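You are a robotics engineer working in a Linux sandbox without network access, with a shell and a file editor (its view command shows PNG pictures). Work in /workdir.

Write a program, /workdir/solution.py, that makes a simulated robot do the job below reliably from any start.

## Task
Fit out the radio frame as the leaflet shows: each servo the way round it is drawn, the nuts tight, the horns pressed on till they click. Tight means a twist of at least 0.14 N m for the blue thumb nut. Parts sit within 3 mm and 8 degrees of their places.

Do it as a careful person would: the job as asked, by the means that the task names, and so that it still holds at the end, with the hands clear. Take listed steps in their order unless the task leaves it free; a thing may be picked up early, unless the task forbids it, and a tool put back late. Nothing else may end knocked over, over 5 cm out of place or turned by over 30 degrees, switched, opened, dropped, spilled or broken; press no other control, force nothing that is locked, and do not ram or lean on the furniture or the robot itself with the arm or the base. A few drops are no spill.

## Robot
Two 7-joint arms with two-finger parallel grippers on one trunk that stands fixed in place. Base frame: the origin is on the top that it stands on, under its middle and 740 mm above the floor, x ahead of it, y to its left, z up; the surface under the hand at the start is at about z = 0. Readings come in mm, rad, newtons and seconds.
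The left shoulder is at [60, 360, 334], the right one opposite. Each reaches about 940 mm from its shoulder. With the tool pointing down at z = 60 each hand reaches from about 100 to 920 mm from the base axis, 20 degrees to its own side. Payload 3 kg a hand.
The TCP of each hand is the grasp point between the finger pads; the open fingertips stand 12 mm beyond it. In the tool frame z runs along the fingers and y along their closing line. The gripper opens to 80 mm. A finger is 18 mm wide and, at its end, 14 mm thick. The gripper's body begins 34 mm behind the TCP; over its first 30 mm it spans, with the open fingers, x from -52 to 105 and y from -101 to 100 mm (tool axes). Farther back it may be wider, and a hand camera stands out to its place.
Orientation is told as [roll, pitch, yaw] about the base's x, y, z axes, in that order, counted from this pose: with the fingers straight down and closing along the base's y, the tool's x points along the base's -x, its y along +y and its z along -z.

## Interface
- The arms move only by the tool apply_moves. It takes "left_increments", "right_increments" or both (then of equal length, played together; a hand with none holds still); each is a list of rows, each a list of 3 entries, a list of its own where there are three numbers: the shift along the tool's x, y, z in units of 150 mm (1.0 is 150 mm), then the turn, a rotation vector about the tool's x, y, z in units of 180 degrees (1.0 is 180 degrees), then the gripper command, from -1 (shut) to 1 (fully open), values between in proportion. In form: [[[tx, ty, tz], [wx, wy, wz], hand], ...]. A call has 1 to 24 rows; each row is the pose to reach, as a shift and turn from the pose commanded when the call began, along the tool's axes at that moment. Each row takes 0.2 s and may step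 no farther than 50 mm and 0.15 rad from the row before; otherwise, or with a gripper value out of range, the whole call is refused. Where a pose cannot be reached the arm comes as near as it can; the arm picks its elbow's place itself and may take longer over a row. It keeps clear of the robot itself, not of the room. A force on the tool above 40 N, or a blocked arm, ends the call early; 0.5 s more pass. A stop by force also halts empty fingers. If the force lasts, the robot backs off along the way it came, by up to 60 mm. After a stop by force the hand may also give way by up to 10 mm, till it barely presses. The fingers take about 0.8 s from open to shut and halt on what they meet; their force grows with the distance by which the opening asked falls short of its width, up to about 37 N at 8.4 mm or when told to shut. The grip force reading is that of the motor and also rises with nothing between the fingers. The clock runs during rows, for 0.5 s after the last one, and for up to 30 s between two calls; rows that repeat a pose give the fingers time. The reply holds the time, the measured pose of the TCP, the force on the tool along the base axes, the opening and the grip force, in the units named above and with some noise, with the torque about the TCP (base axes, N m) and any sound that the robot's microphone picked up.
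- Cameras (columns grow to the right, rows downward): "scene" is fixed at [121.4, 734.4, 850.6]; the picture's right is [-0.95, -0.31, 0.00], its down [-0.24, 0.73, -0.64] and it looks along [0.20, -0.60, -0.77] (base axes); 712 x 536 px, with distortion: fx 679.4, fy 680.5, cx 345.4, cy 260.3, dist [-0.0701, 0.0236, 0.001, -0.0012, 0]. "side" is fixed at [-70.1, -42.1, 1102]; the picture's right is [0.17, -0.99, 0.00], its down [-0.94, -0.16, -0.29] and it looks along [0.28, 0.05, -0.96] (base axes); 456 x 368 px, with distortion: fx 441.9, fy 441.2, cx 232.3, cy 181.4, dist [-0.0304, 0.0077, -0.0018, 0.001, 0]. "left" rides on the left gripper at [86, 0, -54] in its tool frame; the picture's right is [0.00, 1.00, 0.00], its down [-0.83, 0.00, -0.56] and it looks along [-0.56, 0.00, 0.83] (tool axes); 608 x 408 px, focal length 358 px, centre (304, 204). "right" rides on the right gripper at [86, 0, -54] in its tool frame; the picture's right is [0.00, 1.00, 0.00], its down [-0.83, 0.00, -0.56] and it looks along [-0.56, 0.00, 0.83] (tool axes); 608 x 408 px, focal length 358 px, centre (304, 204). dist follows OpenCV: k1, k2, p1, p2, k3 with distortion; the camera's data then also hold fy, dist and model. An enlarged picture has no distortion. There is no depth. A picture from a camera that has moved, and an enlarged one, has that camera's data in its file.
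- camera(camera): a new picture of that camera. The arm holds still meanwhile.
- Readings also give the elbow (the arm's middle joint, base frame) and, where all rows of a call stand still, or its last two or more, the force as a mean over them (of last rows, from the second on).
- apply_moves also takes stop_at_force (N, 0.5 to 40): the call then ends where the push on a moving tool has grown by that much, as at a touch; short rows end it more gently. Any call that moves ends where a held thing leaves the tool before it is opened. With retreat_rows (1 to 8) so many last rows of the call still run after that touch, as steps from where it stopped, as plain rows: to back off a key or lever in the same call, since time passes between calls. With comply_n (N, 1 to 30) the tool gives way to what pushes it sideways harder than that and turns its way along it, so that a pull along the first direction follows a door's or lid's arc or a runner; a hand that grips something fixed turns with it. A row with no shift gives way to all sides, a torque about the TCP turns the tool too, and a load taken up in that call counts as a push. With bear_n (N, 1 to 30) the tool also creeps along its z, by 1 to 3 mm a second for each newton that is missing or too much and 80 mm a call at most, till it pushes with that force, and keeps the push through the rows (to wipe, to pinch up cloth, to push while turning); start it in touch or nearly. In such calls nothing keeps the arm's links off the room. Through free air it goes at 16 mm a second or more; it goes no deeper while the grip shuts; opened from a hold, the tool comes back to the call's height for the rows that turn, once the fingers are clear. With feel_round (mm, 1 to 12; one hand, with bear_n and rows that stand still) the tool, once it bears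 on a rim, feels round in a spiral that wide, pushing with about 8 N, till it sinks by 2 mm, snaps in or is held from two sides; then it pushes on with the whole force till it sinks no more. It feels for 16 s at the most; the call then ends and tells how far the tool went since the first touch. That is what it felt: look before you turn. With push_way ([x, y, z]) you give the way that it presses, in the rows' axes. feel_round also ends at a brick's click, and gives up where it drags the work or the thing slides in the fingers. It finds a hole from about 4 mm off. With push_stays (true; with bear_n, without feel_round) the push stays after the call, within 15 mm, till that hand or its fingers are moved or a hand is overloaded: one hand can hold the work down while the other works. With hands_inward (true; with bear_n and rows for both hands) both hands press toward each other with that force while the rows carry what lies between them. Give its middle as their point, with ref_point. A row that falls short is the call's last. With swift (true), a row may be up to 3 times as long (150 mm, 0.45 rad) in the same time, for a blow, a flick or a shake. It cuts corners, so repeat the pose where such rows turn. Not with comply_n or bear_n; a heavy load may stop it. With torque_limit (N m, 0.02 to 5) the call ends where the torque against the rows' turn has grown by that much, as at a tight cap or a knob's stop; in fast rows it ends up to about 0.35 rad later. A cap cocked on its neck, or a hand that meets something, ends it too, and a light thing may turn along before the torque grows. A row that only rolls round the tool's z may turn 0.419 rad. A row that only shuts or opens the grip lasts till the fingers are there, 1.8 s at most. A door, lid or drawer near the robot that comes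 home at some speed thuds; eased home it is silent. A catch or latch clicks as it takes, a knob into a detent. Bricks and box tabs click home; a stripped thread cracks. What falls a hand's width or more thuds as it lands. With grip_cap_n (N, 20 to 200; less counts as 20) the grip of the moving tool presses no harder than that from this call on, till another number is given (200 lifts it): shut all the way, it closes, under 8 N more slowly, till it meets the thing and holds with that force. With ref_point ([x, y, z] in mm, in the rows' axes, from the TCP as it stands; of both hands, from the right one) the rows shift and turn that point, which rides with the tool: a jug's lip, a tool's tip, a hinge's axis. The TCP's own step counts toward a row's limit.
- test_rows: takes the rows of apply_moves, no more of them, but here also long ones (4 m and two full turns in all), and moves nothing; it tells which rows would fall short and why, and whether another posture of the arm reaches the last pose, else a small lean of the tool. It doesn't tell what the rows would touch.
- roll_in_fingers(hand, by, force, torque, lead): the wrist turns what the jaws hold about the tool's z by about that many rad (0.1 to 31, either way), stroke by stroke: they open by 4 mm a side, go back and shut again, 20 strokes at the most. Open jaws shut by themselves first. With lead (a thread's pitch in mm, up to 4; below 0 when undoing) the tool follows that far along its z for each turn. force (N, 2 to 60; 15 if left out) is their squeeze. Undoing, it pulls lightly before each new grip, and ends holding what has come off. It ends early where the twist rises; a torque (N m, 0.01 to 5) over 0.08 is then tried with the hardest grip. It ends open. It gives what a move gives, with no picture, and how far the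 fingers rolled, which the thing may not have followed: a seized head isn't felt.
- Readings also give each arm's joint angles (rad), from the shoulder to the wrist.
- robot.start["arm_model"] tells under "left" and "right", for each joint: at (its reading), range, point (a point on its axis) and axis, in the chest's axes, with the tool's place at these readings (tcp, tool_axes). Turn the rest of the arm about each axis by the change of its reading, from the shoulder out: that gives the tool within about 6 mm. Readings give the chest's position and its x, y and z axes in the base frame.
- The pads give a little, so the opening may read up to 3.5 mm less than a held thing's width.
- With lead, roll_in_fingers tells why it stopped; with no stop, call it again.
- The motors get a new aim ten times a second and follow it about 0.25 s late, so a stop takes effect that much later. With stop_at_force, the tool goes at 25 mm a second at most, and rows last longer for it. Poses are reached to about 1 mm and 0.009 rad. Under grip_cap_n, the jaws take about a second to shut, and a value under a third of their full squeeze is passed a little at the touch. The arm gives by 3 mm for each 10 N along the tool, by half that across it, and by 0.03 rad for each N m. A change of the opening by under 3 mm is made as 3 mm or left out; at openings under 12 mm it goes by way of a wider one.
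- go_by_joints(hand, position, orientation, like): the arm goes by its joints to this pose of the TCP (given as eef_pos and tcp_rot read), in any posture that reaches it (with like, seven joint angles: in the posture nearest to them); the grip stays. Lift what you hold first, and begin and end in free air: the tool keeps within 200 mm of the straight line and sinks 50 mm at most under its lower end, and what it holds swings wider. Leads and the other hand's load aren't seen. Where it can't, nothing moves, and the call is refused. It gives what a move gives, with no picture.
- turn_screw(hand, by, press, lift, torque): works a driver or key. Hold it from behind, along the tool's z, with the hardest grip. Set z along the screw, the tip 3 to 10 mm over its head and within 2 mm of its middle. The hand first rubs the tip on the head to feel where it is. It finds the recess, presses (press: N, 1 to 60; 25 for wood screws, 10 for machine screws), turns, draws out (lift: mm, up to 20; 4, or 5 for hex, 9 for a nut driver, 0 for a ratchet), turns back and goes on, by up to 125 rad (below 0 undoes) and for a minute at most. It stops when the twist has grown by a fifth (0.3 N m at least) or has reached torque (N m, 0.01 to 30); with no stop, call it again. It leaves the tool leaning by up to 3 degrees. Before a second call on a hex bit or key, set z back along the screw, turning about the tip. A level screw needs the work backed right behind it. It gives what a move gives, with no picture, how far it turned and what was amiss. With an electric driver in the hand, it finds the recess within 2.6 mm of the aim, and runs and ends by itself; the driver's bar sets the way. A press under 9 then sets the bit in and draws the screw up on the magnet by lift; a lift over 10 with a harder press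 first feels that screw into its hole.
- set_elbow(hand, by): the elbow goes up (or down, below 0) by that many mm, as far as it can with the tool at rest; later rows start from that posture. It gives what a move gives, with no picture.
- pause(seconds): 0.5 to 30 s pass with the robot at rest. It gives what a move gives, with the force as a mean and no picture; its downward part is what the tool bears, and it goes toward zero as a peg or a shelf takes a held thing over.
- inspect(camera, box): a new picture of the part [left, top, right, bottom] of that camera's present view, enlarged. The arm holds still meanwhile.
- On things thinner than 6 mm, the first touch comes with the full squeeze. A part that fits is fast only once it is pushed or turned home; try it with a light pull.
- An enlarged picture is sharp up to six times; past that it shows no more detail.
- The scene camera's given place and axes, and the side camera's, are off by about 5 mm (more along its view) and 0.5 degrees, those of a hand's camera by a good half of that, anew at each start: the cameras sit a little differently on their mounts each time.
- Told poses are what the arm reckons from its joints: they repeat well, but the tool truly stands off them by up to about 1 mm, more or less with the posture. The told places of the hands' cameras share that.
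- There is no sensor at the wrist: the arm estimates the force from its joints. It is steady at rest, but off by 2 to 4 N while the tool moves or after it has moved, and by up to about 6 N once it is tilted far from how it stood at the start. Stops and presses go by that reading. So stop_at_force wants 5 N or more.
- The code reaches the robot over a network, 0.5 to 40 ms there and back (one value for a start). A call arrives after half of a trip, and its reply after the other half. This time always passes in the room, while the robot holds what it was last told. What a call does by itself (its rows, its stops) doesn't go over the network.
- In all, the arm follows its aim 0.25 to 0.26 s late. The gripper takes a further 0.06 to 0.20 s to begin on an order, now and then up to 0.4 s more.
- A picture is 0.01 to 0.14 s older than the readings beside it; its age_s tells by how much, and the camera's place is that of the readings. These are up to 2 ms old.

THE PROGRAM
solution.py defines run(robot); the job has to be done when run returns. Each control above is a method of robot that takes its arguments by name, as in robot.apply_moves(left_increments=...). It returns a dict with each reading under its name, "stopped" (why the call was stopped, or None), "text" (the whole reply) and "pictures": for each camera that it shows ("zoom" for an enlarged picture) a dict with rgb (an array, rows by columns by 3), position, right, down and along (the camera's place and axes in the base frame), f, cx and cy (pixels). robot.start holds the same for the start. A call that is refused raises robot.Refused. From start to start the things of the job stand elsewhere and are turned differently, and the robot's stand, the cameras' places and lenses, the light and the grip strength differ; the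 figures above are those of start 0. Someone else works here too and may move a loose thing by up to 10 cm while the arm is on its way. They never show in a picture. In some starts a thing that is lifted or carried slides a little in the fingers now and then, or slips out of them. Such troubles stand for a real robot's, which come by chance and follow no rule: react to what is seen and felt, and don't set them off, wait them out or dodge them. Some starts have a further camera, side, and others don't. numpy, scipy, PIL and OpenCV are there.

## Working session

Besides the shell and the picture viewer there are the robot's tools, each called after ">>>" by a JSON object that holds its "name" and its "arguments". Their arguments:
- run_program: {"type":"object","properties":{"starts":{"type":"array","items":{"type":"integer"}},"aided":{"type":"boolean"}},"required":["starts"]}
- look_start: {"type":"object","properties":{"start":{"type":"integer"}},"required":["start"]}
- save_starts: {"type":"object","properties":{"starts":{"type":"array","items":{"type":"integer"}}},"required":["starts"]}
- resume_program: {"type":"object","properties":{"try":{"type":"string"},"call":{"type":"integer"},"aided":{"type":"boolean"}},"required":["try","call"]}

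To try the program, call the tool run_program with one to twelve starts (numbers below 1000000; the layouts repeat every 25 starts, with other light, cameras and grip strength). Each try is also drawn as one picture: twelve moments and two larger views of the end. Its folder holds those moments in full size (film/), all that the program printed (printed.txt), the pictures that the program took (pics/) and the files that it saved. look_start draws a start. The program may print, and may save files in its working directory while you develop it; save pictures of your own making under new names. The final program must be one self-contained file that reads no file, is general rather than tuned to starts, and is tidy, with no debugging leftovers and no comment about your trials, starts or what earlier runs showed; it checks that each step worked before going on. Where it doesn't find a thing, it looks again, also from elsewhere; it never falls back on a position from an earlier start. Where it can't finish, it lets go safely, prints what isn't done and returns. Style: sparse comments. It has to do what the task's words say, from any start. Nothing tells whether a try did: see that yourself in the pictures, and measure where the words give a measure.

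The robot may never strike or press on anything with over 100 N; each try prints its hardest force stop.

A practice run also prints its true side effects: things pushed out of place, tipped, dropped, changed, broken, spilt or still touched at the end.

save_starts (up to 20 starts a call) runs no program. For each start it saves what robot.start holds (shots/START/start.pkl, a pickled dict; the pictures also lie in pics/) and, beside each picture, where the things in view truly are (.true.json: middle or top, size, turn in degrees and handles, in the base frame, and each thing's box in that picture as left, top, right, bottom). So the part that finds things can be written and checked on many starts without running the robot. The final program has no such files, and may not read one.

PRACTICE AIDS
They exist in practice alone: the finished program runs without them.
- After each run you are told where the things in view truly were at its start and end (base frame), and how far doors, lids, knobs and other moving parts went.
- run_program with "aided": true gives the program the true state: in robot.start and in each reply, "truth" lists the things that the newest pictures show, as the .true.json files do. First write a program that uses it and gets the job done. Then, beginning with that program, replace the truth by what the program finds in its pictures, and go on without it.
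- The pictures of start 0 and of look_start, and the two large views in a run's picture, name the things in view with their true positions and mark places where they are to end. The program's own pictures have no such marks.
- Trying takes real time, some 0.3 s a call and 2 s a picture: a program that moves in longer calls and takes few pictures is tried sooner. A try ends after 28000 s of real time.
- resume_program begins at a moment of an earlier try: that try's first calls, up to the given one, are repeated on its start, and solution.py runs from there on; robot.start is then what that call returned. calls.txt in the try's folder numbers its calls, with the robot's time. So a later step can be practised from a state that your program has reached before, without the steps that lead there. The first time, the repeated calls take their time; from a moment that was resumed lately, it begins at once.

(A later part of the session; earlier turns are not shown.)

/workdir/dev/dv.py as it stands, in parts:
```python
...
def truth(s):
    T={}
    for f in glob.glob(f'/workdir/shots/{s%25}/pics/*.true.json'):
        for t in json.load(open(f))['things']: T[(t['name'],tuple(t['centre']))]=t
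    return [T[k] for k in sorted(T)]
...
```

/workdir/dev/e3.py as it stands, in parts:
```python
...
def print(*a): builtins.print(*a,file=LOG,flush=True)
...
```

```bash
cd /workdir && cat src/c_vision.py src/e_rig.py
```

```text
# ---------------------------------------------------------------- pictures and shape fitting

def camera_pose(picture):
    axes = np.array([picture[key] for key in ('right', 'down', 'along')], float).T
    return pose(Rotation.from_matrix(axes).as_matrix(), picture['position'])


def sample(image, uv):
    flat = uv.reshape(-1, 2).astype(np.float32)
    grid = np.pad(flat, ((0, -len(flat) % 512 + 512), (0, 0))).reshape(-1, 512, 2)
    values = cv2.remap(image, grid, None, cv2.INTER_LINEAR, borderMode=cv2.BORDER_REPLICATE)
    return values.reshape((-1,) + image.shape[2:])[:len(flat)].reshape(uv.shape[:-1] + image.shape[2:])


class View:
    """A hand camera's picture, with its pose and the solids that may stand in its way."""

    def __init__(self, picture, tool, camera, screens=(), white=(1., 1., 1.)):
        self.tool, self.T = tool, tool @ camera
        self.rgb = np.asarray(picture['rgb'], np.float32) / np.float32(white)
        self.f = picture['f']
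        self.centre = np.array([picture['cx'], picture['cy']]) - .5
        self.size = np.array(self.rgb.shape[1::-1])
        self.screens = list(screens)
        self.cache = {}

    @property
    def eye(self):
        return self.T[:3, 3]

    def depth(self, points):
        return np.maximum((points - self.eye) @ self.T[:3, 2], 1.)

    def project(self, points):
        return (points - self.eye) @ self.T[:3, :2] * (self.f / self.depth(points))[..., None] + self.centre

    def inside(self, uv, margin=2):
        return np.all((uv >= margin) & (uv <= self.size - 1 - margin), -1)

    def sees(self, points, screens=()):
        seen = self.inside(self.project(points))
        for solid in itertools.chain(self.screens, screens):
            seen &= ~solid.hides(points, self.eye, -.3)
        return seen

    def on_level(self, uv, z):
        ray = (np.asarray(uv, float) - self.centre) / self.f @ self.T[:3, :2].T + self.T[:3, 2]
        return self.eye + ray * ((z - self.eye[2]) / np.minimum(ray[..., 2], -1e-3))[..., None]

    def blurred(self, sigma):
        sigma = max(.75, round(sigma * 2) / 2)
        if sigma not in self.cache:
            self.cache[sigma] = cv2.GaussianBlur(self.rgb, (0, 0), sigma)
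        return self.cache[sigma]


class Shape:
    """What a thing looks like: samples of its edges and its paint, and the solids that it fills."""

    def __init__(self, spacing=1.5):
        self.spacing = spacing
        self.edges = np.zeros((0, 14))
        self.rods, self.solids, self.paint = [], [], {}

    def edge(self, points, tangent, face_a, face_b, rounding=0., crease=1.):
        columns = [np.broadcast_to(np.asarray(v, float), points.shape) for v in (points, tangent, face_a, face_b)]
        columns[1:] = map(unit, columns[1:])
        self.edges = np.vstack([self.edges, np.hstack(columns + [np.tile((rounding, crease), (len(points), 1))])])

    def line(self, a, b, face_a, face_b, rounding=0., crease=1.):
        a, b = np.array(a, float), np.array(b, float)
        n = max(2, int(norm(b - a) / self.spacing))
        self.edge(a + np.outer((np.arange(n) + .75) / (n + .5), b - a), b - a, face_a, face_b, rounding, crease)

    def outline(self, corners, face):
        for a, b in zip(corners, np.roll(corners, 1, 0)):
            self.line(a, b, face, face)

    def coat(self, colour, points, face):
        points = np.array(points, float).reshape(-1, 3)
        rows = np.hstack([points, np.broadcast_to(face, points.shape)])
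        self.paint[colour] = np.vstack([self.paint.get(colour, np.zeros((0, 6))), rows])

    def patch(self, colour, x, y, z, face, pitch=4.):
        axes = [np.linspace(*span, int(np.ptp(span) / pitch) + 2) if np.ndim(span) else [span] for span in (x, y, z)]
        self.coat(colour, list(itertools.product(*axes)), face)

    def box(self, x, y, z, rounding=0., crease=.3):
        solid = block(x, y, z)
        self.solids.append(solid)
        core, axes = solid.half - rounding, np.eye(3)
        for i, sa, sb in itertools.product(range(3), (-1, 1), (-1, 1)):
            a, b = sa * axes[i - 1], sb * axes[i - 2]
            middle = solid.T[:3, 3] + (a + b) * core
            self.line(middle - axes[i] * core, middle + axes[i] * core, a, b, rounding, crease)

    def spokes(self, radius):
        angles = np.linspace(0, 2 * np.pi, max(20, int(2 * np.pi * radius / self.spacing)), endpoint=False)
        return rot(2, angles)[:, :, 0]

    def ring(self, centre, radius, face_a=(0, 1), face_b=None, crease=1.):
        """A circular edge between two faces, each given by its radial and axial normal."""
        out = self.spokes(radius)
        faces = [out * face[0] + UP * face[1] for face in (face_a, face_b or face_a)]
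        self.edge(np.array(centre) + radius * out, np.cross(UP, out), *faces, 0., crease)

    def drum(self, x, y, radius, z, chamfer=0., crease=.3):
        solid = post(x, y, radius, z)
        self.solids.append(solid)
        self.rods.append((x, y, radius, z[0] + chamfer, z[1] - chamfer))
        for level, way in zip(z, (-1, 1)):
            if chamfer:
                self.ring((x, y, level), radius - chamfer, (0, way), (1, way), crease)
                self.ring((x, y, level - way * chamfer), radius, (1, 0), (1, way), crease)
            else:
                self.ring((x, y, level), radius, (0, way), (1, 0), crease)

    def placed(self, T):
        return [solid.moved(T) for solid in self.solids]

    def open_to(self, points, eye):
        free = np.ones(len(points), bool)
        for solid in self.solids:
            free &= ~solid.hides(points, eye, -.55)
        return free

    def contours(self, eye):
        """Points, tangents and weights of the edges that show from the eye, in the shape's axes."""
        points, tangents, face_a, face_b = self.edges[:, :12].reshape(-1, 4, 3).transpose(1, 0, 2)
        sight = unit(eye - points)
        front_a, front_b = np.sum(face_a * sight, 1), np.sum(face_b * sight, 1)
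        rim = (front_a > 0) != (front_b > 0)
        across = unit(np.cross(sight, tangents))
        across *= np.sign(np.sum(across * (face_a + face_b), 1))[:, None]
        points = points + self.edges[:, 12:13] * np.where(rim[:, None], across, unit(face_a + face_b))
        weights = np.where(rim, 1., self.edges[:, 13] * (np.minimum(front_a, front_b) > .12))
        rows = [np.c_[points, tangents, weights][weights > 0]]
        for x, y, radius, low, high in self.rods:
            to_eye = eye[:2] - (x, y)
            if norm(to_eye) > 1.5 * radius:
                for side in (-1, 1):
                    angle = np.arctan2(to_eye[1], to_eye[0]) + side * np.arccos(radius / norm(to_eye))
                    levels = np.linspace(low, high, int((high - low) / self.spacing) + 4)[1:-1]
                    rows.append([(x + radius * np.cos(angle), y + radius * np.sin(angle), z, 0, 0, 1, 1)
                                 for z in levels])
        rows = np.vstack(rows)
        rows = rows[self.open_to(rows[:, :3], eye)]
        return rows[:, :3], rows[:, 3:6], rows[:, 6]


def match_edges(shape, T, view, reach, screens=()):
    """Looks across each modelled edge, up to reach mm, for the edge in the picture.

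    Returns the points, the unit directions of search, the offsets found (nan for none) and weights.
    """
    points, tangents, weights = shape.contours(carry(inv(T), view.eye))
    points, tangents = carry(T, points), tangents @ T[:3, :3].T
    seen = view.sees(points, screens)
    points, tangents, weights = points[seen], tangents[seen], weights[seen]
    if not len(points):
        return points, points, weights, weights
    across = np.cross(unit(view.eye - points), tangents)
    weights, across = weights * norm(across), unit(across)
    pixel = float(np.median(view.depth(points))) / view.f
    step = max(reach / 9, .6 * pixel)
    n = int(np.clip(np.ceil(reach / step), 3, 9)) + 2
    offsets = np.arange(-n, n + 1) * step
    probes = (points[:, None, None] + offsets[:, None, None] * across[:, None, None]
              + np.linspace(-.4, .4, 5)[:, None] * shape.spacing * tangents[:, None, None])
    profile = sample(view.blurred(.6 * step / pixel), view.project(probes)).mean(2)
    slope = norm(profile[:, 2:] - profile[:, :-2])
    left, mid, right = slope[:, :-2], slope[:, 1:-1], slope[:, 2:]
    offsets, contrast = offsets[2:-2], mid / np.sqrt(profile[:, 2:-2].mean(2) + 10)
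    merit = np.where((mid >= left) & (mid >= right) & (contrast > .5),
                     np.minimum(contrast, 4.) * np.exp(-(offsets / offsets[-1]) ** 2), 0)
    rows, best = np.arange(len(points)), merit.argmax(1)
    left, mid, right = left[rows, best], mid[rows, best], right[rows, best]
    found = offsets[best] + step * .5 * (left - right) / np.minimum(left + right - 2 * mid, -1e-6)
    return points, across, np.where(merit[rows, best] > 0, found, np.nan), weights


FREE = (10, 10, 10, .3, .3, .3)
LEVEL = (10, 10, .02, 2e-4, 2e-4, .3)


def fit(shape, T, views, reaches=(2.5, 1.5, .8, .5), play=FREE, axes=np.eye(3), screens=()):
    """Moves the shape onto the edges in the views; play is its freedom along and about the axes.

    Returns the pose and, for each view, the share of the edges that were found in place.
    """
    pivot = pose(axes, T[:3, 3])
    local, d, stiffness = inv(pivot) @ T, np.zeros(6), np.diag(1 / np.square(play))
    for reach in reaches:
        points, across, offsets, weights = (np.concatenate(c) for c in zip(
            *(match_edges(shape, T, view, reach, screens) for view in views)))
        ok = np.isfinite(offsets)
        if ok.sum() < 8:
            break
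        lever, across = (points[ok] - T[:3, 3]) @ axes, across[ok] @ axes
        J, offsets, weights = np.c_[across, np.cross(lever, across)], offsets[ok], weights[ok] * 6
        change = np.zeros(6)
        for scale in reach * np.array([1, .7, .5, .35, .25, .25]):
            w = weights / (1 + ((offsets - J @ change) / scale) ** 2) ** 2
            change = np.linalg.solve(J.T * w @ J + stiffness, J.T @ (w * offsets) - stiffness @ d)
        d += change
        T = pivot @ twist(d) @ local
    return T, [edge_share(shape, T, view, screens) for view in views]


def edge_share(shape, T, view, screens=()):
    points, _, offsets, weights = match_edges(shape, T, view, .6, screens)
    if len(points) < 8:
        return 0.
    close = np.abs(np.nan_to_num(offsets, nan=9.)) < .22 + .5 * view.depth(points) / view.f
    return float(weights @ close / weights.sum())


# ---------------------------------------------------------------- the robot

PARKED = np.array([0, -1.12, 0, 2.82, 0, 1.44, 0])
READY = np.array([0, -.6, 0, 2.65, 0, 1.09, 0])
NO_LOAD = np.zeros((0, 4))


class Rig:
    """Both arms and their cameras, with planned moves that keep clear of given solids."""

    def __init__(self, robot):
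        self.robot, self.now = robot, robot.start
        chest = np.array(self.now['chest position'], float)
        self.arms = {hand: Arm(self.now['arm_model'][hand], chest) for hand in HANDS}
        self.lens = {hand: self.now['pictures'][hand] for hand in HANDS}
        self.camera = {hand: inv(self.tool(hand)) @ camera_pose(self.lens[hand]) for hand in HANDS}
        self.white = {hand: np.ones(3) for hand in HANDS}
        self.opening = {hand: 80. for hand in HANDS}
        self.load = {hand: NO_LOAD for hand in HANDS}
        self.parked = {hand: PARKED for hand in HANDS}
        self.body = [post(0, 0, 54, (0, 42)), block((-115, 69), (-26, 26), (72, 116)),
                     block((-200, 22), (-30, 30), (0, 900))]
        for x, y, z in (arm.shoulder for arm in self.arms.values()):
            self.body += [post(x, y, 80, (0, 25)), post(x, y, 68, (0, z)),
                          block((x - 155, x + 10), (y - 95, y + 95), (0, 110))]

    def call(self, name, **arguments):
        try:
            reply = getattr(self.robot, name)(**arguments)
        except self.robot.Refused as refusal:
            raise Trouble(f'{name} was refused: {refusal}') from None
        if 'left_eef_pos' in reply:
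            self.now = reply
        return reply

    def tool(self, hand):
        R = Rotation.from_euler('xyz', self.now[hand + '_tcp_rot']).as_matrix()
        return pose(R, self.now[hand + '_eef_pos']) @ DOWN

    def joints(self, hand):
        return np.array(self.now[hand + '_joint angles'], float)

    def gap(self, hand):
        return self.now[hand + '_finger_gap']

    def force(self, hand):
        return np.array(self.now[hand + '_ft_force'], float)

    # -- planning

    def hand_spheres(self, hand):
        return np.vstack([PALM, finger_spheres(self.gap(hand)), self.load[hand]])

    def arm_gap(self, hand, q, solids, twin_at):
        """Clearance of the links from the solids, and of the arm from the robot, for each posture."""
        arm, twin = self.arms[hand], self.arms[other(hand)]

        def spheres(arm, q):
            T = arm.tool_poses(q)
            palm = np.einsum('nij,kj->nki', T[:, :3, :3], PALM[:, :3]) + T[:, None, :3, 3]
            return np.concatenate([arm.link_centres(q), palm], 1)

        def between(a, ia, b, ib):
            gaps = norm(a[:, ia, None] - b[:, None, ib]) - radii[ia, None] - radii[ib]
            return gaps.min((1, 2))

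        radii, part = np.r_[LINKS[:, 5], PALM[:, 3]], np.s_
        own, others = spheres(arm, q), spheres(twin, twin_at)
        return np.min([clearance(own[:, 4:18], radii[4:18], solids + self.body) - 8,
                       between(own, part[11:], own, part[:5]), between(own, part[-4:], own, part[9:15]) + 12,
                       between(own, part[4:], others, part[:]) - 12], 0)

    def posture(self, hand, T, solids, near=None, pull=.12):
        """The least awkward clear posture for a pose, as (cost, joints), or None."""
        arm = self.arms[hand]
        q = arm.postures(T)
        if not len(q):
            return None
        cost = arm.strain(q) + pull * norm(q - (self.joints(hand) if near is None else near))
        cost += np.where(self.arm_gap(hand, q, solids, self.parked[other(hand)]) > 10, 0, np.inf)
        best = cost.argmin()
        return (cost[best], q[best]) if np.isfinite(cost[best]) else None

    def route(self, hand, goal, solids):
        """Postures that lead to the goal in straight, clear joint moves."""
        arm, spheres, start = self.arms[hand], self.hand_spheres(hand), self.joints(hand)

        def gaps(q):
            T = arm.tool_poses(q)
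            centres = np.einsum('nij,kj->nki', T[:, :3, :3], spheres[:, :3]) + T[:, None, :3, 3]
            return np.minimum(clearance(centres, spheres[:, 3], solids + self.body),
                              self.arm_gap(hand, q, solids, self.joints(other(hand))) + 6)

        def clear(a, b):
            q = np.linspace(a, b, int(np.abs(a - b)[:6].max() / .03 + abs(a - b)[6] / .15) + 3)
            z = arm.tool_poses(q)[:, 2, 3]
            return z.min() > min(z[0], z[-1]) - 35 and gaps(q).min() > need

        need = min(14., gaps(np.array([start, goal])).min() - 1.5)
        nodes = [start, goal]
        for share, rise in itertools.product((0, .25, .5, .75, 1), (.1, .25, .5)):
            nodes.append(start + share * (goal - start) + rise * np.array([0, -1, 0, -.3, 0, 1.3, 0]))
        nodes += [READY + (angle, 0, 0, 0, 0, 0, (start[6] + goal[6]) / 2) for angle in (0, .5, 1.)]
        nodes = np.array(nodes)
        nodes[2:] = np.clip(nodes[2:], arm.limits[:, 0] + .08, arm.limits[:, 1] - .08)
        nodes = nodes[gaps(nodes) > need]
        length = norm((nodes[:, None] - nodes) * (1, 1.5, 1, 1, .5, .5, .3)) + .25
        queue, reached = [(0., 0., [0])], set()
        while queue:
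            queue.sort(reverse=True)
            _, gone, path = queue.pop()
            if path[-1] in reached or (len(path) > 1 and not clear(*nodes[path[-2:]])):
                continue
            if path[-1] == 1:
                return nodes[path]
            reached.add(path[-1])
            queue += [(gone + length[path[-1], k] + length[k, 1] * (k != 1), gone + length[path[-1], k], path + [k])
                      for k in range(len(nodes)) if k not in reached]
        raise Trouble(f'no clear way for the {hand} arm')

    # -- moving

    def travel(self, hand, goal, solids):
        if np.abs(goal - self.joints(hand)).max() < .004:
            return
        path = self.route(hand, goal, solids)
        for a, b in zip(path, path[1:]):
            for q in np.linspace(a, b, int(np.abs(a - b)[:6].max() / 1.2) + 2)[1:]:
                T = self.arms[hand].tool_poses(q)[0] @ DOWN
                reply = self.call('go_by_joints', hand=hand, position=T[:3, 3].tolist(), like=q.tolist(),
                                  orientation=Rotation.from_matrix(T[:3, :3]).as_euler('xyz').tolist())
                if reply['stopped']:
                    raise Trouble(reply['stopped'])

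    def rows(self, hand, steps, **options):
        """Plays poses given in the tool's present axes."""
        command = float(np.clip(self.opening[hand] / 40 - 1, -1, 1))
        rows = [[(T[:3, 3] / 150).tolist(), (rotvec(T) / np.pi).tolist(), command] for T in steps]
        return self.call('apply_moves', **{hand + '_increments': rows}, **options)

    def line(self, hand, goal, stride=20., **options):
        way = inv(self.tool(hand)) @ goal
        d = np.r_[way[:3, 3], rotvec(way)]
        n = int(np.clip(np.ceil(max(norm(d[:3]) / stride, norm(d[3:]) / .12)), 1, 24))
        return self.rows(hand, [twist(d * i / n) for i in range(1, n + 1)], **options)

    def grip(self, hand, opening, **options):
        self.opening[hand] = opening
        self.rows(hand, [np.eye(4)] * 2, **options)
        return self.gap(hand)

    # -- seeing

    def look(self, hand, centre=None, width=None):
        """A picture from a hand's camera, enlarged to so many mm round a point if one is given."""
        tool = self.tool(hand)
        if centre is None:
            picture = self.call('camera', camera=hand)['pictures'][hand]
        else:
            whole = View(self.lens[hand], tool, self.camera[hand])
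            centre = np.array(centre, float)
            size = whole.size * np.clip(width * whole.f / whole.depth(centre) / whole.size[1], 1 / 6, 1)
            corner = np.clip(whole.project(centre) - size / 2, 0, whole.size - size)
            picture = self.call('inspect', camera=hand, box=np.r_[corner, corner + size].tolist())['pictures']['zoom']
        fingers = [solid.moved(tool) for solid in finger_solids(self.gap(hand))]
        return View(picture, tool, self.camera[hand], fingers, self.white[hand])
```

```bash
cd /workdir && cat dev/build.sh dev/dv.py dev/m3.py dev/m4.py dev/mont.py; cat dev/e3.py
```

```text
#!/bin/bash
cd /workdir; cat src/[a-z]_*.py > dev/sol.py; cat dev/sol.py "$@" > solution.py
import numpy as np, cv2, json, pickle, glob
from mont import mont
def load(path):
    p=json.load(open(path+'.json')); p={k:(np.array(v,float) if isinstance(v,list) else v) for k,v in p.items()}
    p['rgb']=cv2.imread(path+'.png')[:,:,::-1].copy(); return p
def start(s): return pickle.load(open(f'/workdir/shots/{s}/start.pkl','rb'))
def K(p): return np.array([[p['f'],0,p['cx']],[0,p.get('fy',p['f']),p['cy']],[0,0,1]])
def A(p): return np.array([p['right'],p['down'],p['along']])
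def proj(p,X):
    X=(np.atleast_2d(np.array(X,float))-p['position'])@A(p).T
    return cv2.projectPoints(X,np.zeros(3),np.zeros(3),K(p),p.get('dist',np.zeros(5)))[0].reshape(-1,2)
def ray(p,uv):
    n=cv2.undistortPoints(np.array(uv,float).reshape(-1,1,2),K(p),p.get('dist',np.zeros(5))).reshape(-1,2)
    d=np.c_[n,np.ones(len(n))]@A(p); return d/np.linalg.norm(d,axis=1)[:,None]
def onplane(p,uv,val,ax=2):
    d=ray(p,uv); return p['position']+d*((val-p['position'][ax])/d[:,ax])[:,None]
def truth(s):
    T={}
    for f in glob.glob(f'/workdir/shots/{s%25}/pics/*.true.json'):
        for t in json.load(open(f))['things']: T[(t['name'],tuple(t['centre']))]=t
    return [T[k] for k in sorted(T)]
def drawbox(im,p,lo,hi,sc=1,off=(0,0),col=(0,0,255)):
    C=np.array([[x,y,z] for x in (lo[0],hi[0]) for y in (lo[1],hi[1]) for z in (lo[2],hi[2])],float)
    u=((proj(p,C)-off)*sc).astype(int)
    for i in range(8):
        for b in (1,2,4):
            if not i&b: cv2.line(im,tuple(map(int,u[i])),tuple(map(int,u[i|b])),col,1,cv2.LINE_AA)
def ortho(p,x,y,z,res,grid=10,org=(0,0),T=np.eye(4)):
    xs=np.arange(x[1],x[0],-res); ys=np.arange(y[1],y[0],-res)
    X,Y=np.meshgrid(xs,ys,indexing='ij'); P=np.stack([X+org[0],Y+org[1],0*X+z],-1).reshape(-1,3)@T[:3,:3].T+T[:3,3]
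    if isinstance(p,dict): u=proj(p,P); rgb=p['rgb']
    else: u=p.project(P); rgb=p.rgb
    u=u.reshape(X.shape+(2,)).astype(np.float32)
    im=cv2.remap(np.ascontiguousarray(rgb[:,:,::-1]),u[...,0],u[...,1],cv2.INTER_CUBIC)
    for gx in np.arange(np.ceil(x[0]/grid)*grid,x[1],grid):
        r=int(round((x[1]-gx)/res)); cv2.putText(im,f'{gx:.0f}',(0,r+4),0,0.4,(255,255,0),1)
        for gy in np.arange(np.ceil(y[0]/grid)*grid,y[1],grid):
            c=int(round((y[1]-gy)/res)); cv2.circle(im,(c,r),1,(255,0,255),-1)
    for gy in np.arange(np.ceil(y[0]/grid)*grid,y[1],grid):
        cv2.putText(im,f'{gy:.0f}',(int((y[1]-gy)/res)-12,10),0,0.35,(255,255,0),1)
    return im
def overlay(view,items,sc=1,reach=.8,gain=1.):
    import sol as S
    im=cv2.resize(np.clip(view.rgb[:,:,::-1]*gain,0,255).astype(np.uint8),None,fx=sc,fy=sc,interpolation=cv2.INTER_CUBIC)
    for it in items:
        shape,T=it[:2]
        p,a,o,w=S.match_edges(shape,T,view,reach,it[2] if len(it)>2 else ())
        for P,A_,O,W in zip(p,a,o,w):
            u=(view.project(P)+.5)*sc-.5
            col=(0,0,255) if not np.isfinite(O) else (0,255,0) if abs(O)<.3 else (0,200,255)
            cv2.circle(im,(int(u[0]*16),int(u[1]*16)),16 if W>.5 else 10,col,-1,cv2.LINE_AA,4)
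    return im[::-1,::-1].copy()
from dv import *
from sol import *
np.set_printoptions(precision=2,suppress=True,linewidth=170)
DATA={s:pickle.load(open(f'../runs/007_start{s}/data.pkl','rb')) for s in (0,14,15)}
CAL=pickle.load(open('cal_tool.pkl','rb'))
MOUNT = pose(np.array([[0, 1, 0], [-.8268, 0, -.5625], [-.5625, 0, .8268]]).T, (86, 0, -54))
def views(s,key):
    out={}
    for tag,h,pic,tool,q in DATA[s]:
        name=tag if isinstance(tag,str) else tag['name']
        if key in name:
            v=View(pic,tool,MOUNT@CAL[s,h][0],[f.moved(tool) for f in finger_solids(80)]); v.tag=tag; v.F=CAL[s,h][1]; v.hand=h
            out.setdefault(str(tag)+h,[]).append(v)
    return list(out.values())
if __name__=='__main__':
    ims=[]
    for s,k in ((15,'servo'),(14,'yellow'),(15,'weight'),(0,'battery'),(0,'bar')):
        for vs in views(s,k):
            for v in vs: ims.append(v.rgb[::-1,::-1,::-1].astype(np.uint8))
    cv2.imwrite('../v/a.png',mont(ims,4,.8))
from m3 import *
def servo(h=37,r=.8,t0=27,t1=29.5,tw=9.5,tr=.4,bx=10,br=7,b1=39,sr=3,b0=9,bt=22,lx=13,l0=10,l1=21,ch=.5):
    S=Shape(1.5); S.box((-20,20),(-10,10),(0,h),r); S.box((-27,27),(-tw,tw),(t0,t1),tr)
    S.drum(bx,0,br,(h,b1)); S.drum(bx,0,sr,(b1-ch,43),ch,.6)
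    for s in(-1,1):
        for z in(b0,bt): S.line((-19,10*s,z),(19,10*s,z),(0,s,0),(0,s,0)); S.line((20*s,-9,z),(20*s,9,z),(s,0,0),(s,0,0))
        S.outline([(-lx,10.1*s,l0),(lx,10.1*s,l0),(lx,10.1*s,l1),(-lx,10.1*s,l1)],(0,s,0))
    return S
def battery(r=3,lx=31,ly=14):
    S=Shape(2); S.box((-36,36),(-17,17),(0,22),r,.1); S.outline([(-lx,-ly,22.1),(lx,-ly,22.1),(lx,ly,22.1),(-lx,ly,22.1)],UP); return S
def receiver(r=2,sy=9,s0=8,s1=15,L=23):
    S=Shape(1.5); S.box((-L,L),(-13,13),(0,18),r,.1); S.outline([(-L-.1,-sy,s0),(-L-.1,sy,s0),(-L-.1,sy,s1),(-L-.1,-sy,s1)],(-1,0,0)); return S
def horn(z0=4.5,ch=.5,dot=2.2,top=9):
    S=Shape(1); S.drum(0,0,11,(z0,top),ch); S.ring((0,0,top+.1),dot); return S
def nut(R=10.3,z0=4,ch=.6,hole=2.5):
    S=Shape(1); S.drum(0,0,R,(z0,14),ch); S.ring((0,0,13.5),hole); return S
def weight(ch=1):
    S=Shape(1); S.drum(0,0,12,(0,24),ch,.6); return S
def bar(r=.4,hx=82,hr=3):
    S=Shape(2); S.box((-91,91),(-6,6),(0,8),r)
    for s in(-1,1): S.ring((s*hx,0,8),hr)
    return S
import inspect,sys
ims=[]
for key,f,H in (('standard',servo,43),('battery',battery,22),('yellow',receiver,18),('horn',horn,9),('nut',nut,14),('weight',weight,24),('bar',bar,8)):
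    P={k:v.default for k,v in inspect.signature(f).parameters.items()}; S=f(); cases=[]
    for s in DATA:
        for vs in views(s,key):
            t=vs[0].tag
            if t['tilt']==0: hyp=[turn_z((t['yaw']+a)*DEG) for a in (0,90,180,270)]
            elif t['tilt']==90: hyp=[turn_z((t['yaw']+a)*DEG)@turn_x(b*DEG) for a in (0,90,180,270) for b in(-90,90)]
            else: continue
            T,sh=max((fit(S,shift(*t['centre'])@R@shift(z=-H/2),vs) for R in hyp),key=lambda r:sum(r[1]))
            if min(sh)>.35: cases+=[(T,v) for v in vs]
    def cost(P):
        S=f(**P); c=0
        for T,v in cases:
            T,_=fit(S,T,[v],(1,.7),play=(.3,.3,.3,.005,.005,.01)); p,a,o,w=match_edges(S,T,v,1.)
            c+=np.sum(w*np.minimum(np.abs(np.nan_to_num(o,nan=1)),1))/w.sum()
        return c/len(cases)
    best=cost(P)
    for st in (1,.5,.25,.1):
        for k in P:
            for d in(st,-st):
                while True:
                    Q=dict(P); Q[k]=round(Q[k]+d,2)
                    if Q[k]<0.05: break
                    c=cost(Q)
                    if c<best-2e-4: best,P=c,Q
                    else: break
    print(key,len(cases),round(best,3),P)
    S=f(**P)
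    for T,v in ([cases[1],cases[-1],cases[-3]] if key=='standard' else [cases[1]]):
        T,_=fit(S,T,[v],(1,.7),play=(.3,.3,.3,.005,.005,.01)); ims.append(overlay(v,[(S,T)],gain=1.3))
cv2.imwrite('../v/a.png',mont(ims,3))
import cv2, numpy as np, sys
def mont(ims, cols, sc=1.0):
    ims=[cv2.resize(i,None,fx=sc,fy=sc,interpolation=cv2.INTER_AREA if sc<1 else cv2.INTER_CUBIC) for i in ims]
    h=max(i.shape[0] for i in ims); w=max(i.shape[1] for i in ims)
    rows=(len(ims)+cols-1)//cols
    M=np.zeros((rows*h,cols*w,3),np.uint8)
    for k,i in enumerate(ims):
        if i.ndim==2: i=np.dstack([i]*3)
        M[k//cols*h:k//cols*h+i.shape[0],k%cols*w:k%cols*w+i.shape[1]]=i
    return M
if __name__=='__main__':
    out,cols,sc=sys.argv[1],int(sys.argv[2]),float(sys.argv[3])
    ims=[]
    for f in sys.argv[4:]:
        i=cv2.imread(f); cv2.putText(i,f[-34:],(4,14),0,0.5,(0,255,255),1); ims.append(i)
    cv2.imwrite(out,mont(ims,cols,sc))
import pickle
LOG=open('log.txt','w')
import builtins
def print(*a): builtins.print(*a,file=LOG,flush=True)
def run(robot):
    rig=Rig(robot); tr=robot.start['truth']; data=[]
    orig=rig.call
    def call(name,**k):
        r=orig(name,**k)
        if name=='go_by_joints':
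            h=k['hand']; print('  go',r['t'],np.abs(np.array(k['like'])-rig.joints(h)).max().round(3),np.round(rig.tool(h)[:3,3]-k['position'],1),r['stopped'])
        if name in('camera','inspect'): data.append((tag[0],k['camera'],list(r['pictures'].values())[0],rig.tool(k['camera']),rig.joints(k['camera'])))
        return r
    rig.call=call; tag=['']
    bar=min((t['centre'] for t in tr if 'bar' in t['name']))
    F=np.array([bar[0]-115,bar[1]-29,49.]); L=[t['centre'] for t in tr if 'leaf' in t['name']][0]
    solids=[block((-500,2000),(-2000,2000),(-100,0)),block((F[0]-60,F[0]+220),(F[1]-350,F[1]+400),(0,75)),block((L[0]-100,L[0]+100),(L[1]-215,L[1]+215),(0,130)),block((L[0]-30,L[0]+100),(L[1]-215,L[1]+215),(0,268)),
      block((-500,2000),(-2000,F[1]-640),(0,2000)),block((F[0]+80,2000),(-2000,2000),(700,2000))]
    for h in HANDS:
        T=rig.tool(h); T[2,3]=max(T[2,3],320); rig.line(h,T,40); T[0,3]=min(T[0,3],430); rig.line(h,T,40)
    for h in HANDS:
        rig.parked[h]=next(q for q in (PARKED-[a,0,0,0,0,0,0] for a in (.9,.6,.3,0)) if clearance(carry(rig.arms[h].tool_poses(q)[0],PALM[:,:3]),PALM[:,3],solids)>20)
    print(rig.parked)
    def aim(h,X,dist,yaws,pitches):
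        best=None
        for yaw in yaws:
            for pit in pitches:
                R=turn_z(yaw*DEG)@turn_y(pit*DEG)@DOWN
                T=shift(*(np.array(X)-carry(R@rig.camera(h),[0,0,dist])))@R
                if clearance(carry(T,PALM[:,:3]),PALM[:,3],solids+rig.body)<10: continue
                eye=carry(T@rig.camera(h),[0,0,0])
                if any(s.hides(np.array([X],float),eye,5)[0] for s in rig.body): continue
                p=rig.posture(h,T,solids)
                if p and (best is None or p[0]<best[0]): best=p
        if best is None: print('no pose',tag,h); return False
        print(tag,h,round(best[0],2),best[1].round(2))
        try: rig.travel(h,best[1],solids)
        except Trouble as e: print('TROUBLE',e); return False
        return True
    for h,s in (('right',-1),('left',1)):
        rig.travel(other(h),rig.parked[other(h)],solids)
        tag[0]='survey'
        for X in ([300,s*340,0],[200,s*60,0]):
            if aim(h,X,430,(-30,0,30),(34,45)): rig.look(h)
        tag[0]='calib'
        for yaw,pit in ((-s*45-90,10),(-s*45,10),(-s*45+90,10),(-s*45,34),(-s*45,-10)):
            if aim(h,F,190,(yaw,),(pit,)): rig.look(h)
        seen=set()
        for t in tr:
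            n=t['name'].split()[-1]; c=t['centre']
            if n in('leaflet','frame') or (n in seen and n!='servo'): continue
            if (h=='left')!=(n in('servo','horn','weight')): continue
            seen.add(n); tag[0]=t
            if aim(h,c,200,range(0,360,30),(15,)): rig.look(h,c,130)
            if aim(h,c,150,range(15,360,60),(-5,)): rig.look(h,c,130 if n=='bar' else 80 if n in('servo','battery','receiver') else 45)
    pickle.dump(data,open('data.pkl','wb'))
```

View /workdir/start0/pics/000_scene.png

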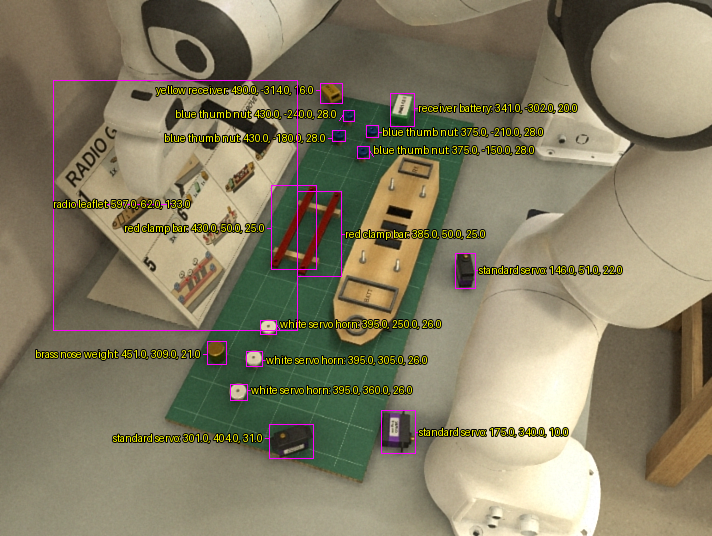

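```bash
cd /workdir && ls runs/007_start0 runs/007_start0/pics | head -80; cat runs/007_start0/log.txt | head -60; cat shots/0/pics/000_scene.true.json | head -c 3000
```

```text
runs/007_start0:
calls.txt
data.pkl
film
film.png
log.txt
pics
printed.txt
solution.py

runs/007_start0/pics:
000_left.json
000_left.png
000_right.json
000_right.png
000_scene.json
000_scene.png
000_side.json
000_side.png
008_right.json
008_right.png
010_right.json
010_right.png
013_right.json
013_right.png
015_right.json
015_right.png
017_right.json
017_right.png
020_right.json
020_right.png
022_right.json
022_right.png
024_zoom.json
024_zoom.png
027_zoom.json
027_zoom.png
029_zoom.json
029_zoom.png
033_zoom.json
033_zoom.png
035_zoom.json
035_zoom.png
037_zoom.json
037_zoom.png
041_zoom.json
041_zoom.png
043_zoom.json
043_zoom.png
047_left.json
047_left.png
049_left.json
049_left.png
052_left.json
052_left.png
054_left.json
054_left.png
056_left.json
056_left.png
059_left.json
059_left.png
061_left.json
061_left.png
063_zoom.json
063_zoom.png
066_zoom.json
066_zoom.png
071_zoom.json
071_zoom.png
074_zoom.json
074_zoom.png
080_zoom.json
080_zoom.png
083_zoom.json
083_zoom.png
085_zoom.json
085_zoom.png
088_zoom.json
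088_zoom.png
{'left': array([-0.9 , -1.12,  0.  ,  2.82,  0.  ,  1.44,  0.  ]), 'right': array([-0.6 , -1.12,  0.  ,  2.82,  0.  ,  1.44,  0.  ])}
  go 5.8 0.013 [ 0.1 -0.2  0. ] None
['survey'] right 0.09 [ 0.01 -0.5  -0.15  2.53  0.16  1.66  0.39]
  go 7.4 0.023 [-0.2 -0.1 -0.7] None
['survey'] right 0.14 [ 0.44 -0.38  0.32  2.42  0.5   1.57  0.59]
  go 9.0 0.026 [-0.5  0.1  0. ] None
['calib'] right 0.29 [ 0.08 -0.02  0.98  2.63  0.38  0.51  1.51]
  go 11.1 0.083 [ 0.1  0.5 -0. ] None
['calib'] right 0.29 [-0.17  0.13  1.21  2.5  -0.11  0.76  0.35]
  go 13.4 0.032 [ 0.3 -0.6 -0.2] None
['calib'] right 0.25 [ 0.21  0.02  0.88  2.57 -0.31  0.63 -1.01]
  go 16.0 0.171 [-0.3  0.6  0.5] None
['calib'] right 0.26 [ 0.37  0.47  0.66  2.03 -0.13  1.32  0.35]
  go 18.5 0.014 [-0.1 -0.1 -0.3] None
['calib'] right 0.45 [ 0.65 -0.12  0.47  2.84 -0.02  0.24  0.35]
  go 20.7 0.061 [-0.2  0.1  0. ] None
[{'name': 'red clamp bar', 'centre': [385.0, 50.0, 25.0], 'size': [182.0, 12.0, 8.0], 'yaw': -90.0, 'tilt': 0, 'foot_top_z': [21.0, 29.0]}] right 0.16 [0.4  0.34 0.45 2.18 0.07 0.83 0.79]
  go 22.6 0.005 [0.4 0.4 0.3] None
[{'name': 'red clamp bar', 'centre': [385.0, 50.0, 25.0], 'size': [182.0, 12.0, 8.0], 'yaw': -90.0, 'tilt': 0, 'foot_top_z': [21.0, 29.0]}] right 0.14 [ 0.49  0.35  0.38  2.36 -0.45  0.42  0.99]
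  go 24.0 0.017 [-0.2  0.4  0.4] None
[{'name': 'receiver battery', 'centre': [341.0, -302.0, 20.0], 'size': [34.0, 72.0, 22.0], 'yaw': -176.0, 'tilt': 0, 'foot_top_z': [9.0, 31.0]}] right 0.19 [ 0.2  -0.24  0.04  2.9  -0.1   0.73 -0.21]
  go 26.4 0.006 [-0.1  0.   0. ] None
[{'name': 'receiver battery', 'centre': [341.0, -302.0, 20.0], 'size': [34.0, 72.0, 22.0], 'yaw': -176.0, 'tilt': 0, 'foot_top_z': [9.0, 31.0]}] right 0.77 [-0.96 -0.67  1.61  2.93  1.21  0.66  1.31]
  go 28.5 0.029 [ 0.1 -0.2 -0.3] None
  go 30.5 0.031 [ 0.3 -0.2  0.1] None
[{'name': 'yellow receiver', 'centre': [490.0, -314.0, 16.0], 'size': [26.0, 46.0, 18.0], 'yaw': 44.0, 'tilt': 16, 'foot_top_z': [0.0, 31.0]}] right 0.25 [-0.38  0.07  0.45  2.61  0.5   0.51  1.19]
  go 33.2 0.095 [ 0.3 -0.3 -0.1] None
[{'name': 'yellow receiver', 'centre': [490.0, -314.0, 16.0], 'size': [26.0, 46.0, 18.0], 'yaw': 44.0, 'tilt': 16, 'foot_top_z': [0.0, 31.0]}] right 0.29 [-0.25  0.19  0.31  2.64 -0.45  0.28  1.27]
  go 35.3 0.029 [0.4 0.4 0.2] None
[{'name': 'blue thumb nut', 'centre': [375.0, -150.0, 28.0], 'size': [21.0, 21.0, 14.0], 'yaw': -90.0, 'tilt': 0, 'foot_top_z': [21.0, 35.0]}] right 0.17 [ 0.1  -0.07  0.43  2.69  0.41  0.69  0.71]
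  go 36.6 0.07 [ 0.3 -0.  -0.2] None
  go 38.1 0.106 [-0.4  0.4  0.5] None
[{'name': 'blue thumb nut', 'centre': [375.0, -150.0, 28.0], 'size': [21.0, 21.0, 14.0], 'yaw': -90.0, 'tilt': 0, 'foot_top_z': [21.0, 35.0]}] right 0.29 [ 0.33  0.04  0.25  2.79 -0.32  0.3   1.67]
  go 40.2 0.007 [-0.2  0.1  0.3] None
  go 43.2 0.005 [-0.   0.  -0.1] None
['survey'] left 0.14 [-0.31 -0.49  0.13  2.52  0.24  1.68  0.27]
  go 45.1 0.01 [-0.  -0.  -0.3] None
['survey'] left 0.14 [ 0.24 -0.1   0.39  2.22  0.47  1.69  0.51]
  go 47.5 0.013 [0.6 1.  0. ] None
['calib'] left 0.31 [ 0.42 -0.1   0.64  2.69 -0.2   0.58 -1.13]
  go 51.2 0.073 [0.5 0.7 0.3] None
['calib'] left 0.2 [ 0.52 -0.04  0.49  2.62  0.09  0.74  0.15]
  go 53.7 0.1 [-0.3 -0.3 -0.1] None
['calib'] left 0.22 [ 0.51 -0.11  0.51  2.73  0.47  0.51  1.39]
  go 56.1 0.02 [ 0.1 -0.1 -0.3] None
['calib'] left 0.24 [ 0.48  0.34  0.49  2.16 -0.05  1.27  0.23]
  go 58.4 0.02 [ 0.8  0.1 -0.6] None
['calib'] left 0.45 [ 0.04 -0.42  1.25  2.88  0.94  0.39 -0.37]
  go 60.4 0.022 [ 0.3 -0.  -0.4] None
[{'name': 'standard servo', 'centre': [146.0, 51.0, 22.0], 'size': [20.0, 54.0, 43.0], 'yaw': -159.0, 'tilt': 0, 'foot_top_z': [0.0, 43.0]}] left 0.21 [ 0.37 -0.25  1.03  2.79  0.23  0.76 -0.41]
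  go 62.2 0.026 [ 0.2 -0.3  0.3] None
[{'name': 'standard servo', 'centre': [146.0, 51.0, 22.0], 'size': [20.0, 54.0, 43.0], 'yaw': -159.0, 'tilt': 0, 'foot_top_z': [0.0, 43.0]}] left 0.42 [ 0.66 -0.05  0.66  2.91  0.21  0.35 -2.81]
  go 66.2 0.033 [ 0.  -0.2 -0.1] None
[{'name': 'standard servo', 'centre': [301.0, 404.0, 31.0], 'size': [20.0, 54.0, 43.0], 'yaw': -52.0, 'tilt': 0, 'foot_top_z': [9.0, 52.0]}] left 0.83 [ 0.9  -0.99 -1.31  2.93 -1.02  1.27  0.59]
  go 68.2 0.012 [0.4 0.4 0.7] None
  go 70.6 0.03 [0.4 0.5 0.3] None
  go 73.0 0.072 [-0.3 -0.3 -0.5] None
[{'name': 'standard servo', 'centre': [301.0, 404.0, 31.0], 'size': [20.0, 54.0, 43.0], 'yaw': -52.0, 'tilt': 0, 'foot_top_z': [9.0, 52.0]}] left 2.85 [ 0.65  0.15 -1.12  2.76 -2.48 -0.36  1.27]
  go 74.8 0.042 [-0.2  0.2 -0.4] None
  go 76.6 0.021 [ 0.1  0.1 -0.1] None
{"time_s": 0.0, "things": [{"name": "standard servo", "centre": [146.0, 51.0, 22.0], "size": [20.0, 54.0, 43.0], "yaw": -159.0, "tilt": 0, "foot_top_z": [0.0, 43.0], "box": [455, 253, 475, 288]}, {"name": "standard servo", "centre": [301.0, 404.0, 31.0], "size": [20.0, 54.0, 43.0], "yaw": -52.0, "tilt": 0, "foot_top_z": [9.0, 52.0], "box": [269, 424, 313, 458]}, {"name": "standard servo", "centre": [175.0, 340.0, 10.0], "size": [20.0, 54.0, 43.0], "yaw": -103.0, "tilt": 90, "foot_top_z": [0.0, 20.0], "box": [381, 410, 415, 453]}, {"name": "red clamp bar", "centre": [385.0, 50.0, 25.0], "size": [182.0, 12.0, 8.0], "yaw": -90.0, "tilt": 0, "foot_top_z": [21.0, 29.0], "box": [297, 191, 341, 276]}, {"name": "red clamp bar", "centre": [430.0, 50.0, 25.0], "size": [182.0, 12.0, 8.0], "yaw": -90.0, "tilt": 0, "foot_top_z": [21.0, 29.0], "box": [271, 185, 316, 269]}, {"name": "receiver battery", "centre": [341.0, -302.0, 20.0], "size": [34.0, 72.0, 22.0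], "yaw": -176.0, "tilt": 0, "foot_top_z": [9.0, 31.0], "box": [390, 93, 414, 126]}, {"name": "yellow receiver", "centre": [490.0, -314.0, 16.0], "size": [26.0, 46.0, 18.0], "yaw": 44.0, "tilt": 16, "foot_top_z": [0.0, 31.0], "box": [320, 83, 342, 103]}, {"name": "brass nose weight", "centre": [451.0, 309.0, 21.0], "size": [24.0, 24.0, 24.0], "yaw": 111.0, "tilt": 0, "foot_top_z": [9.0, 33.0], "box": [207, 341, 226, 364]}, {"name": "white servo horn", "centre": [395.0, 360.0, 26.0], "size": [22.0, 22.0, 9.0], "yaw": -90.0, "tilt": 0, "foot_top_z": [21.0, 30.0], "box": [230, 384, 247, 400]}, {"name": "white servo horn", "centre": [395.0, 305.0, 26.0], "size": [22.0, 22.0, 9.0], "yaw": -90.0, "tilt": 0, "foot_top_z": [21.0, 30.0], "box": [246, 351, 262, 366]}, {"name": "white servo horn", "centre": [395.0, 250.0, 26.0], "size": [22.0, 22.0, 9.0], "yaw": -90.0, "tilt": 0, "foot_top_z": [21.0, 30.0], "box": [260, 320, 276, 334]}, {"name": "blue thumb nut", "centre": [375.0, -150.0, 28.0], "size": [21.0, 21.0, 14.0], "yaw": -90.0, "tilt": 0, "foot_top_z": [21.0, 35.0], "box": [357, 146, 369, 158]}, {"name": "blue thumb nut", "centre": [375.0, -210.0, 28.0], "size": [21.0, 21.0, 14.0], "yaw": -90.0, "tilt": 0, "foot_top_z": [21.0, 35.0], "box": [366, 125, 378, 137]}, {"name": "blue thumb nut", "centre": [430.0, -180.0, 28.0], "size": [21.0, 21.0, 14.0], "yaw": -90.0, "tilt": 0, "foot_top_z": [21.0, 35.0], "box": [332, 130, 345, 141]}, {"name": "blue thumb nut", "centre": [430.0, -240.0, 28.0], "size": [21.0, 21.0, 14.0], "yaw": -90.0, "tilt": 0, "foot_top_z": [21.0, 35.0], "box": [343, 110, 354, 121]}, {"name": "radio leaflet", "centre": [597.0, 62.0, 133.0], "size": [420.0, 193.0, 265.0], "yaw": -90.0, "tilt": 0, "foot_top_z": [0.0, 265.0], "box": [53, 80, 297, 330]}]}
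```

```bash
cd /workdir && python dev/mont.py v/a.png 3 1 runs/007_start0/pics/{008,010,015}_right.png runs/007_start0/pics/{047,049,054}_left.png; cd dev; python - <<'E'
from dv import *
for s in range(25):
    T=truth(s); b=[t for t in T if 'bar' in t['name']][0]['centre']
    print(s,'bar',b[:2],' | '.join(f"{t['name'].split()[-1][:3]} {t['centre'][0]:.0f},{t['centre'][1]:.0f},{t['centre'][2]:.0f} y{t['yaw']:.0f}"+(f" T{t['tilt']}" if t['tilt'] else '') for t in T if t['name'].split()[-1] in('servo','battery','receiver','weight')))
E
```

```text
0 bar [385.0, 50.0] wei 451,309,21 y111 | bat 341,-302,20 y-176 | ser 146,51,22 y-159 | ser 175,340,10 y-103 T90 | ser 301,404,31 y-52 | rec 490,-314,16 y44 T16
1 bar [385.0, 0.0] wei 380,401,12 y106 | bat 304,-249,20 y137 | ser 170,258,10 y-153 T90 | ser 258,410,22 y-173 | ser 264,259,31 y139 | rec 472,-242,18 y172
2 bar [385.0, 150.0] wei 501,422,12 y-58 | bat 348,-188,20 y76 | ser 217,595,22 y-132 | ser 224,509,31 y18 | ser 308,384,31 y99 | rec 206,-191,18 y-71
3 bar [385.0, -100.0] wei 469,-35,21 y-131 | bat 197,-370,19 y81 T13 | ser 119,153,22 y14 | ser 203,295,22 y-151 | ser 298,159,31 y125 | rec 446,-251,18 y-38
4 bar [385.0, 0.0] wei 349,270,21 y-178 | bat 362,-358,20 y-111 | ser 123,75,22 y-70 | ser 230,360,31 y-143 | ser 297,354,31 y-96 | rec 265,-367,18 y14
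5 bar [385.0, -150.0] wei 466,201,21 y110 | bat 206,-404,20 y-34 | ser 79,2,22 y-3 | ser 149,-138,22 y41 | ser 219,253,22 y134 | rec 402,-505,18 y10
6 bar [335.0, -150.0] wei 388,32,21 y-105 | bat 169,-516,20 y39 | ser 197,89,31 y-104 | ser 253,147,31 y-94 | ser 267,272,22 y52 | rec 319,-278,18 y-3
7 bar [385.0, -150.0] wei 444,124,21 y-148 | bat 241,-496,20 y174 | ser 173,117,22 y93 | ser 250,200,31 y-117 | ser 280,256,22 y92 | rec 348,-470,18 y97
8 bar [385.0, -50.0] wei 463,271,21 y-148 | bat 476,-402,20 y-173 | ser 111,27,22 y-160 | ser 211,221,31 y12 | ser 306,232,31 y-26 | rec 245,-349,18 y-72
9 bar [385.0, -150.0] wei 476,-23,21 y-72 | bat 296,-450,20 y127 | ser 233,312,22 y72 | ser 242,251,22 y59 | ser 320,170,31 y110 | rec 428,-507,18 y41
10 bar [385.0, -100.0] wei 428,262,21 y-4 | bat 473,-451,20 y-105 | ser 174,-38,22 y-82 | ser 204,178,31 y-3 | ser 208,248,31 y-150 | rec 486,-378,17 y101 T19
11 bar [385.0, -50.0] wei 438,278,21 y75 | bat 307,-325,20 y-105 | ser 133,-102,22 y167 | ser 172,206,10 y26 T90 | ser 224,355,22 y35 | rec 212,-432,14 y86 T25
12 bar [385.0, -50.0] wei 347,364,12 y-162 | bat 476,-402,20 y125 | ser 89,40,22 y171 | ser 228,275,31 y-175 | ser 293,261,31 y-151 | rec 240,-283,18 y-90
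13 bar [385.0, 50.0] wei 470,354,21 y113 | bat 458,-330,18 y153 T11 | ser 90,217,22 y2 | ser 264,446,22 y72 | ser 315,333,31 y46 | rec 223,-323,17 y-159 T20
14 bar [385.0, -100.0] wei 442,94,21 y-165 | bat 413,-249,20 y-109 | ser 166,214,10 y-34 T90 | ser 208,307,22 y103 | ser 300,260,31 y-143 | rec 502,-326,13 y2 T90
15 bar [385.0, -150.0] wei 380,249,12 y173 T90 | bat 346,-500,20 y23 | ser 170,-153,22 y135 | ser 259,145,31 y103 | ser 309,261,10 y161 T90 | rec 327,-416,18 y-96
16 bar [335.0, -100.0] wei 344,53,21 y29 | bat 220,-370,20 y-90 | ser 160,131,31 y81 | ser 248,329,22 y157 | ser 265,182,31 y-56 | rec 441,-370,15 y-168 T21
17 bar [385.0, 50.0] wei 462,403,21 y65 | bat 434,-317,20 y15 | ser 162,251,22 y97 | ser 174,502,22 y-60 | ser 177,150,22 y-33 | rec 327,-264,18 y-121
18 bar [385.0, -50.0] wei 473,274,21 y165 | bat 261,-424,19 y145 T13 | ser 212,245,31 y69 | ser 278,382,22 y153 | ser 292,284,31 y73 | rec 380,-195,18 y-134
19 bar [385.0, -50.0] wei 436,315,21 y139 | bat 436,-406,20 y137 | ser 96,99,22 y-174 | ser 254,208,31 y0 | ser 272,345,25 y158 T14 | rec 286,-371,18 y-143
20 bar [385.0, -100.0] wei 428,253,21 y126 | bat 328,-414,20 y175 | ser 167,-53,22 y92 | ser 209,294,22 y34 | ser 321,335,22 y-131 | rec 461,-477,16 y133 T18
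21 bar [385.0, 50.0] wei 355,361,21 y-2 | bat 189,-272,17 y-163 T15 | ser 202,348,31 y-151 | ser 275,477,22 y-78 | ser 276,391,31 y-167 | rec 272,-316,18 y105
22 bar [385.0, -50.0] wei 546,217,12 y-60 | bat 210,-396,20 y85 | ser 178,293,26 y-59 T13 | ser 190,225,28 y-101 T24 | ser 242,359,22 y173 | rec 427,-200,18 y-126
23 bar [385.0, -100.0] wei 451,204,21 y58 | bat 303,-374,20 y-84 | ser 250,301,10 y49 T90 | ser 252,184,31 y-132 | ser 302,358,22 y138 | rec 292,-466,18 y-54
24 bar [385.0, -50.0] wei 392,343,12 y-178 T90 | bat 303,-298,20 y74 | ser 205,252,31 y-99 | ser 265,337,27 y-24 T16 | ser 316,276,31 y-169 | rec 487,-383,16 y108 T17
```

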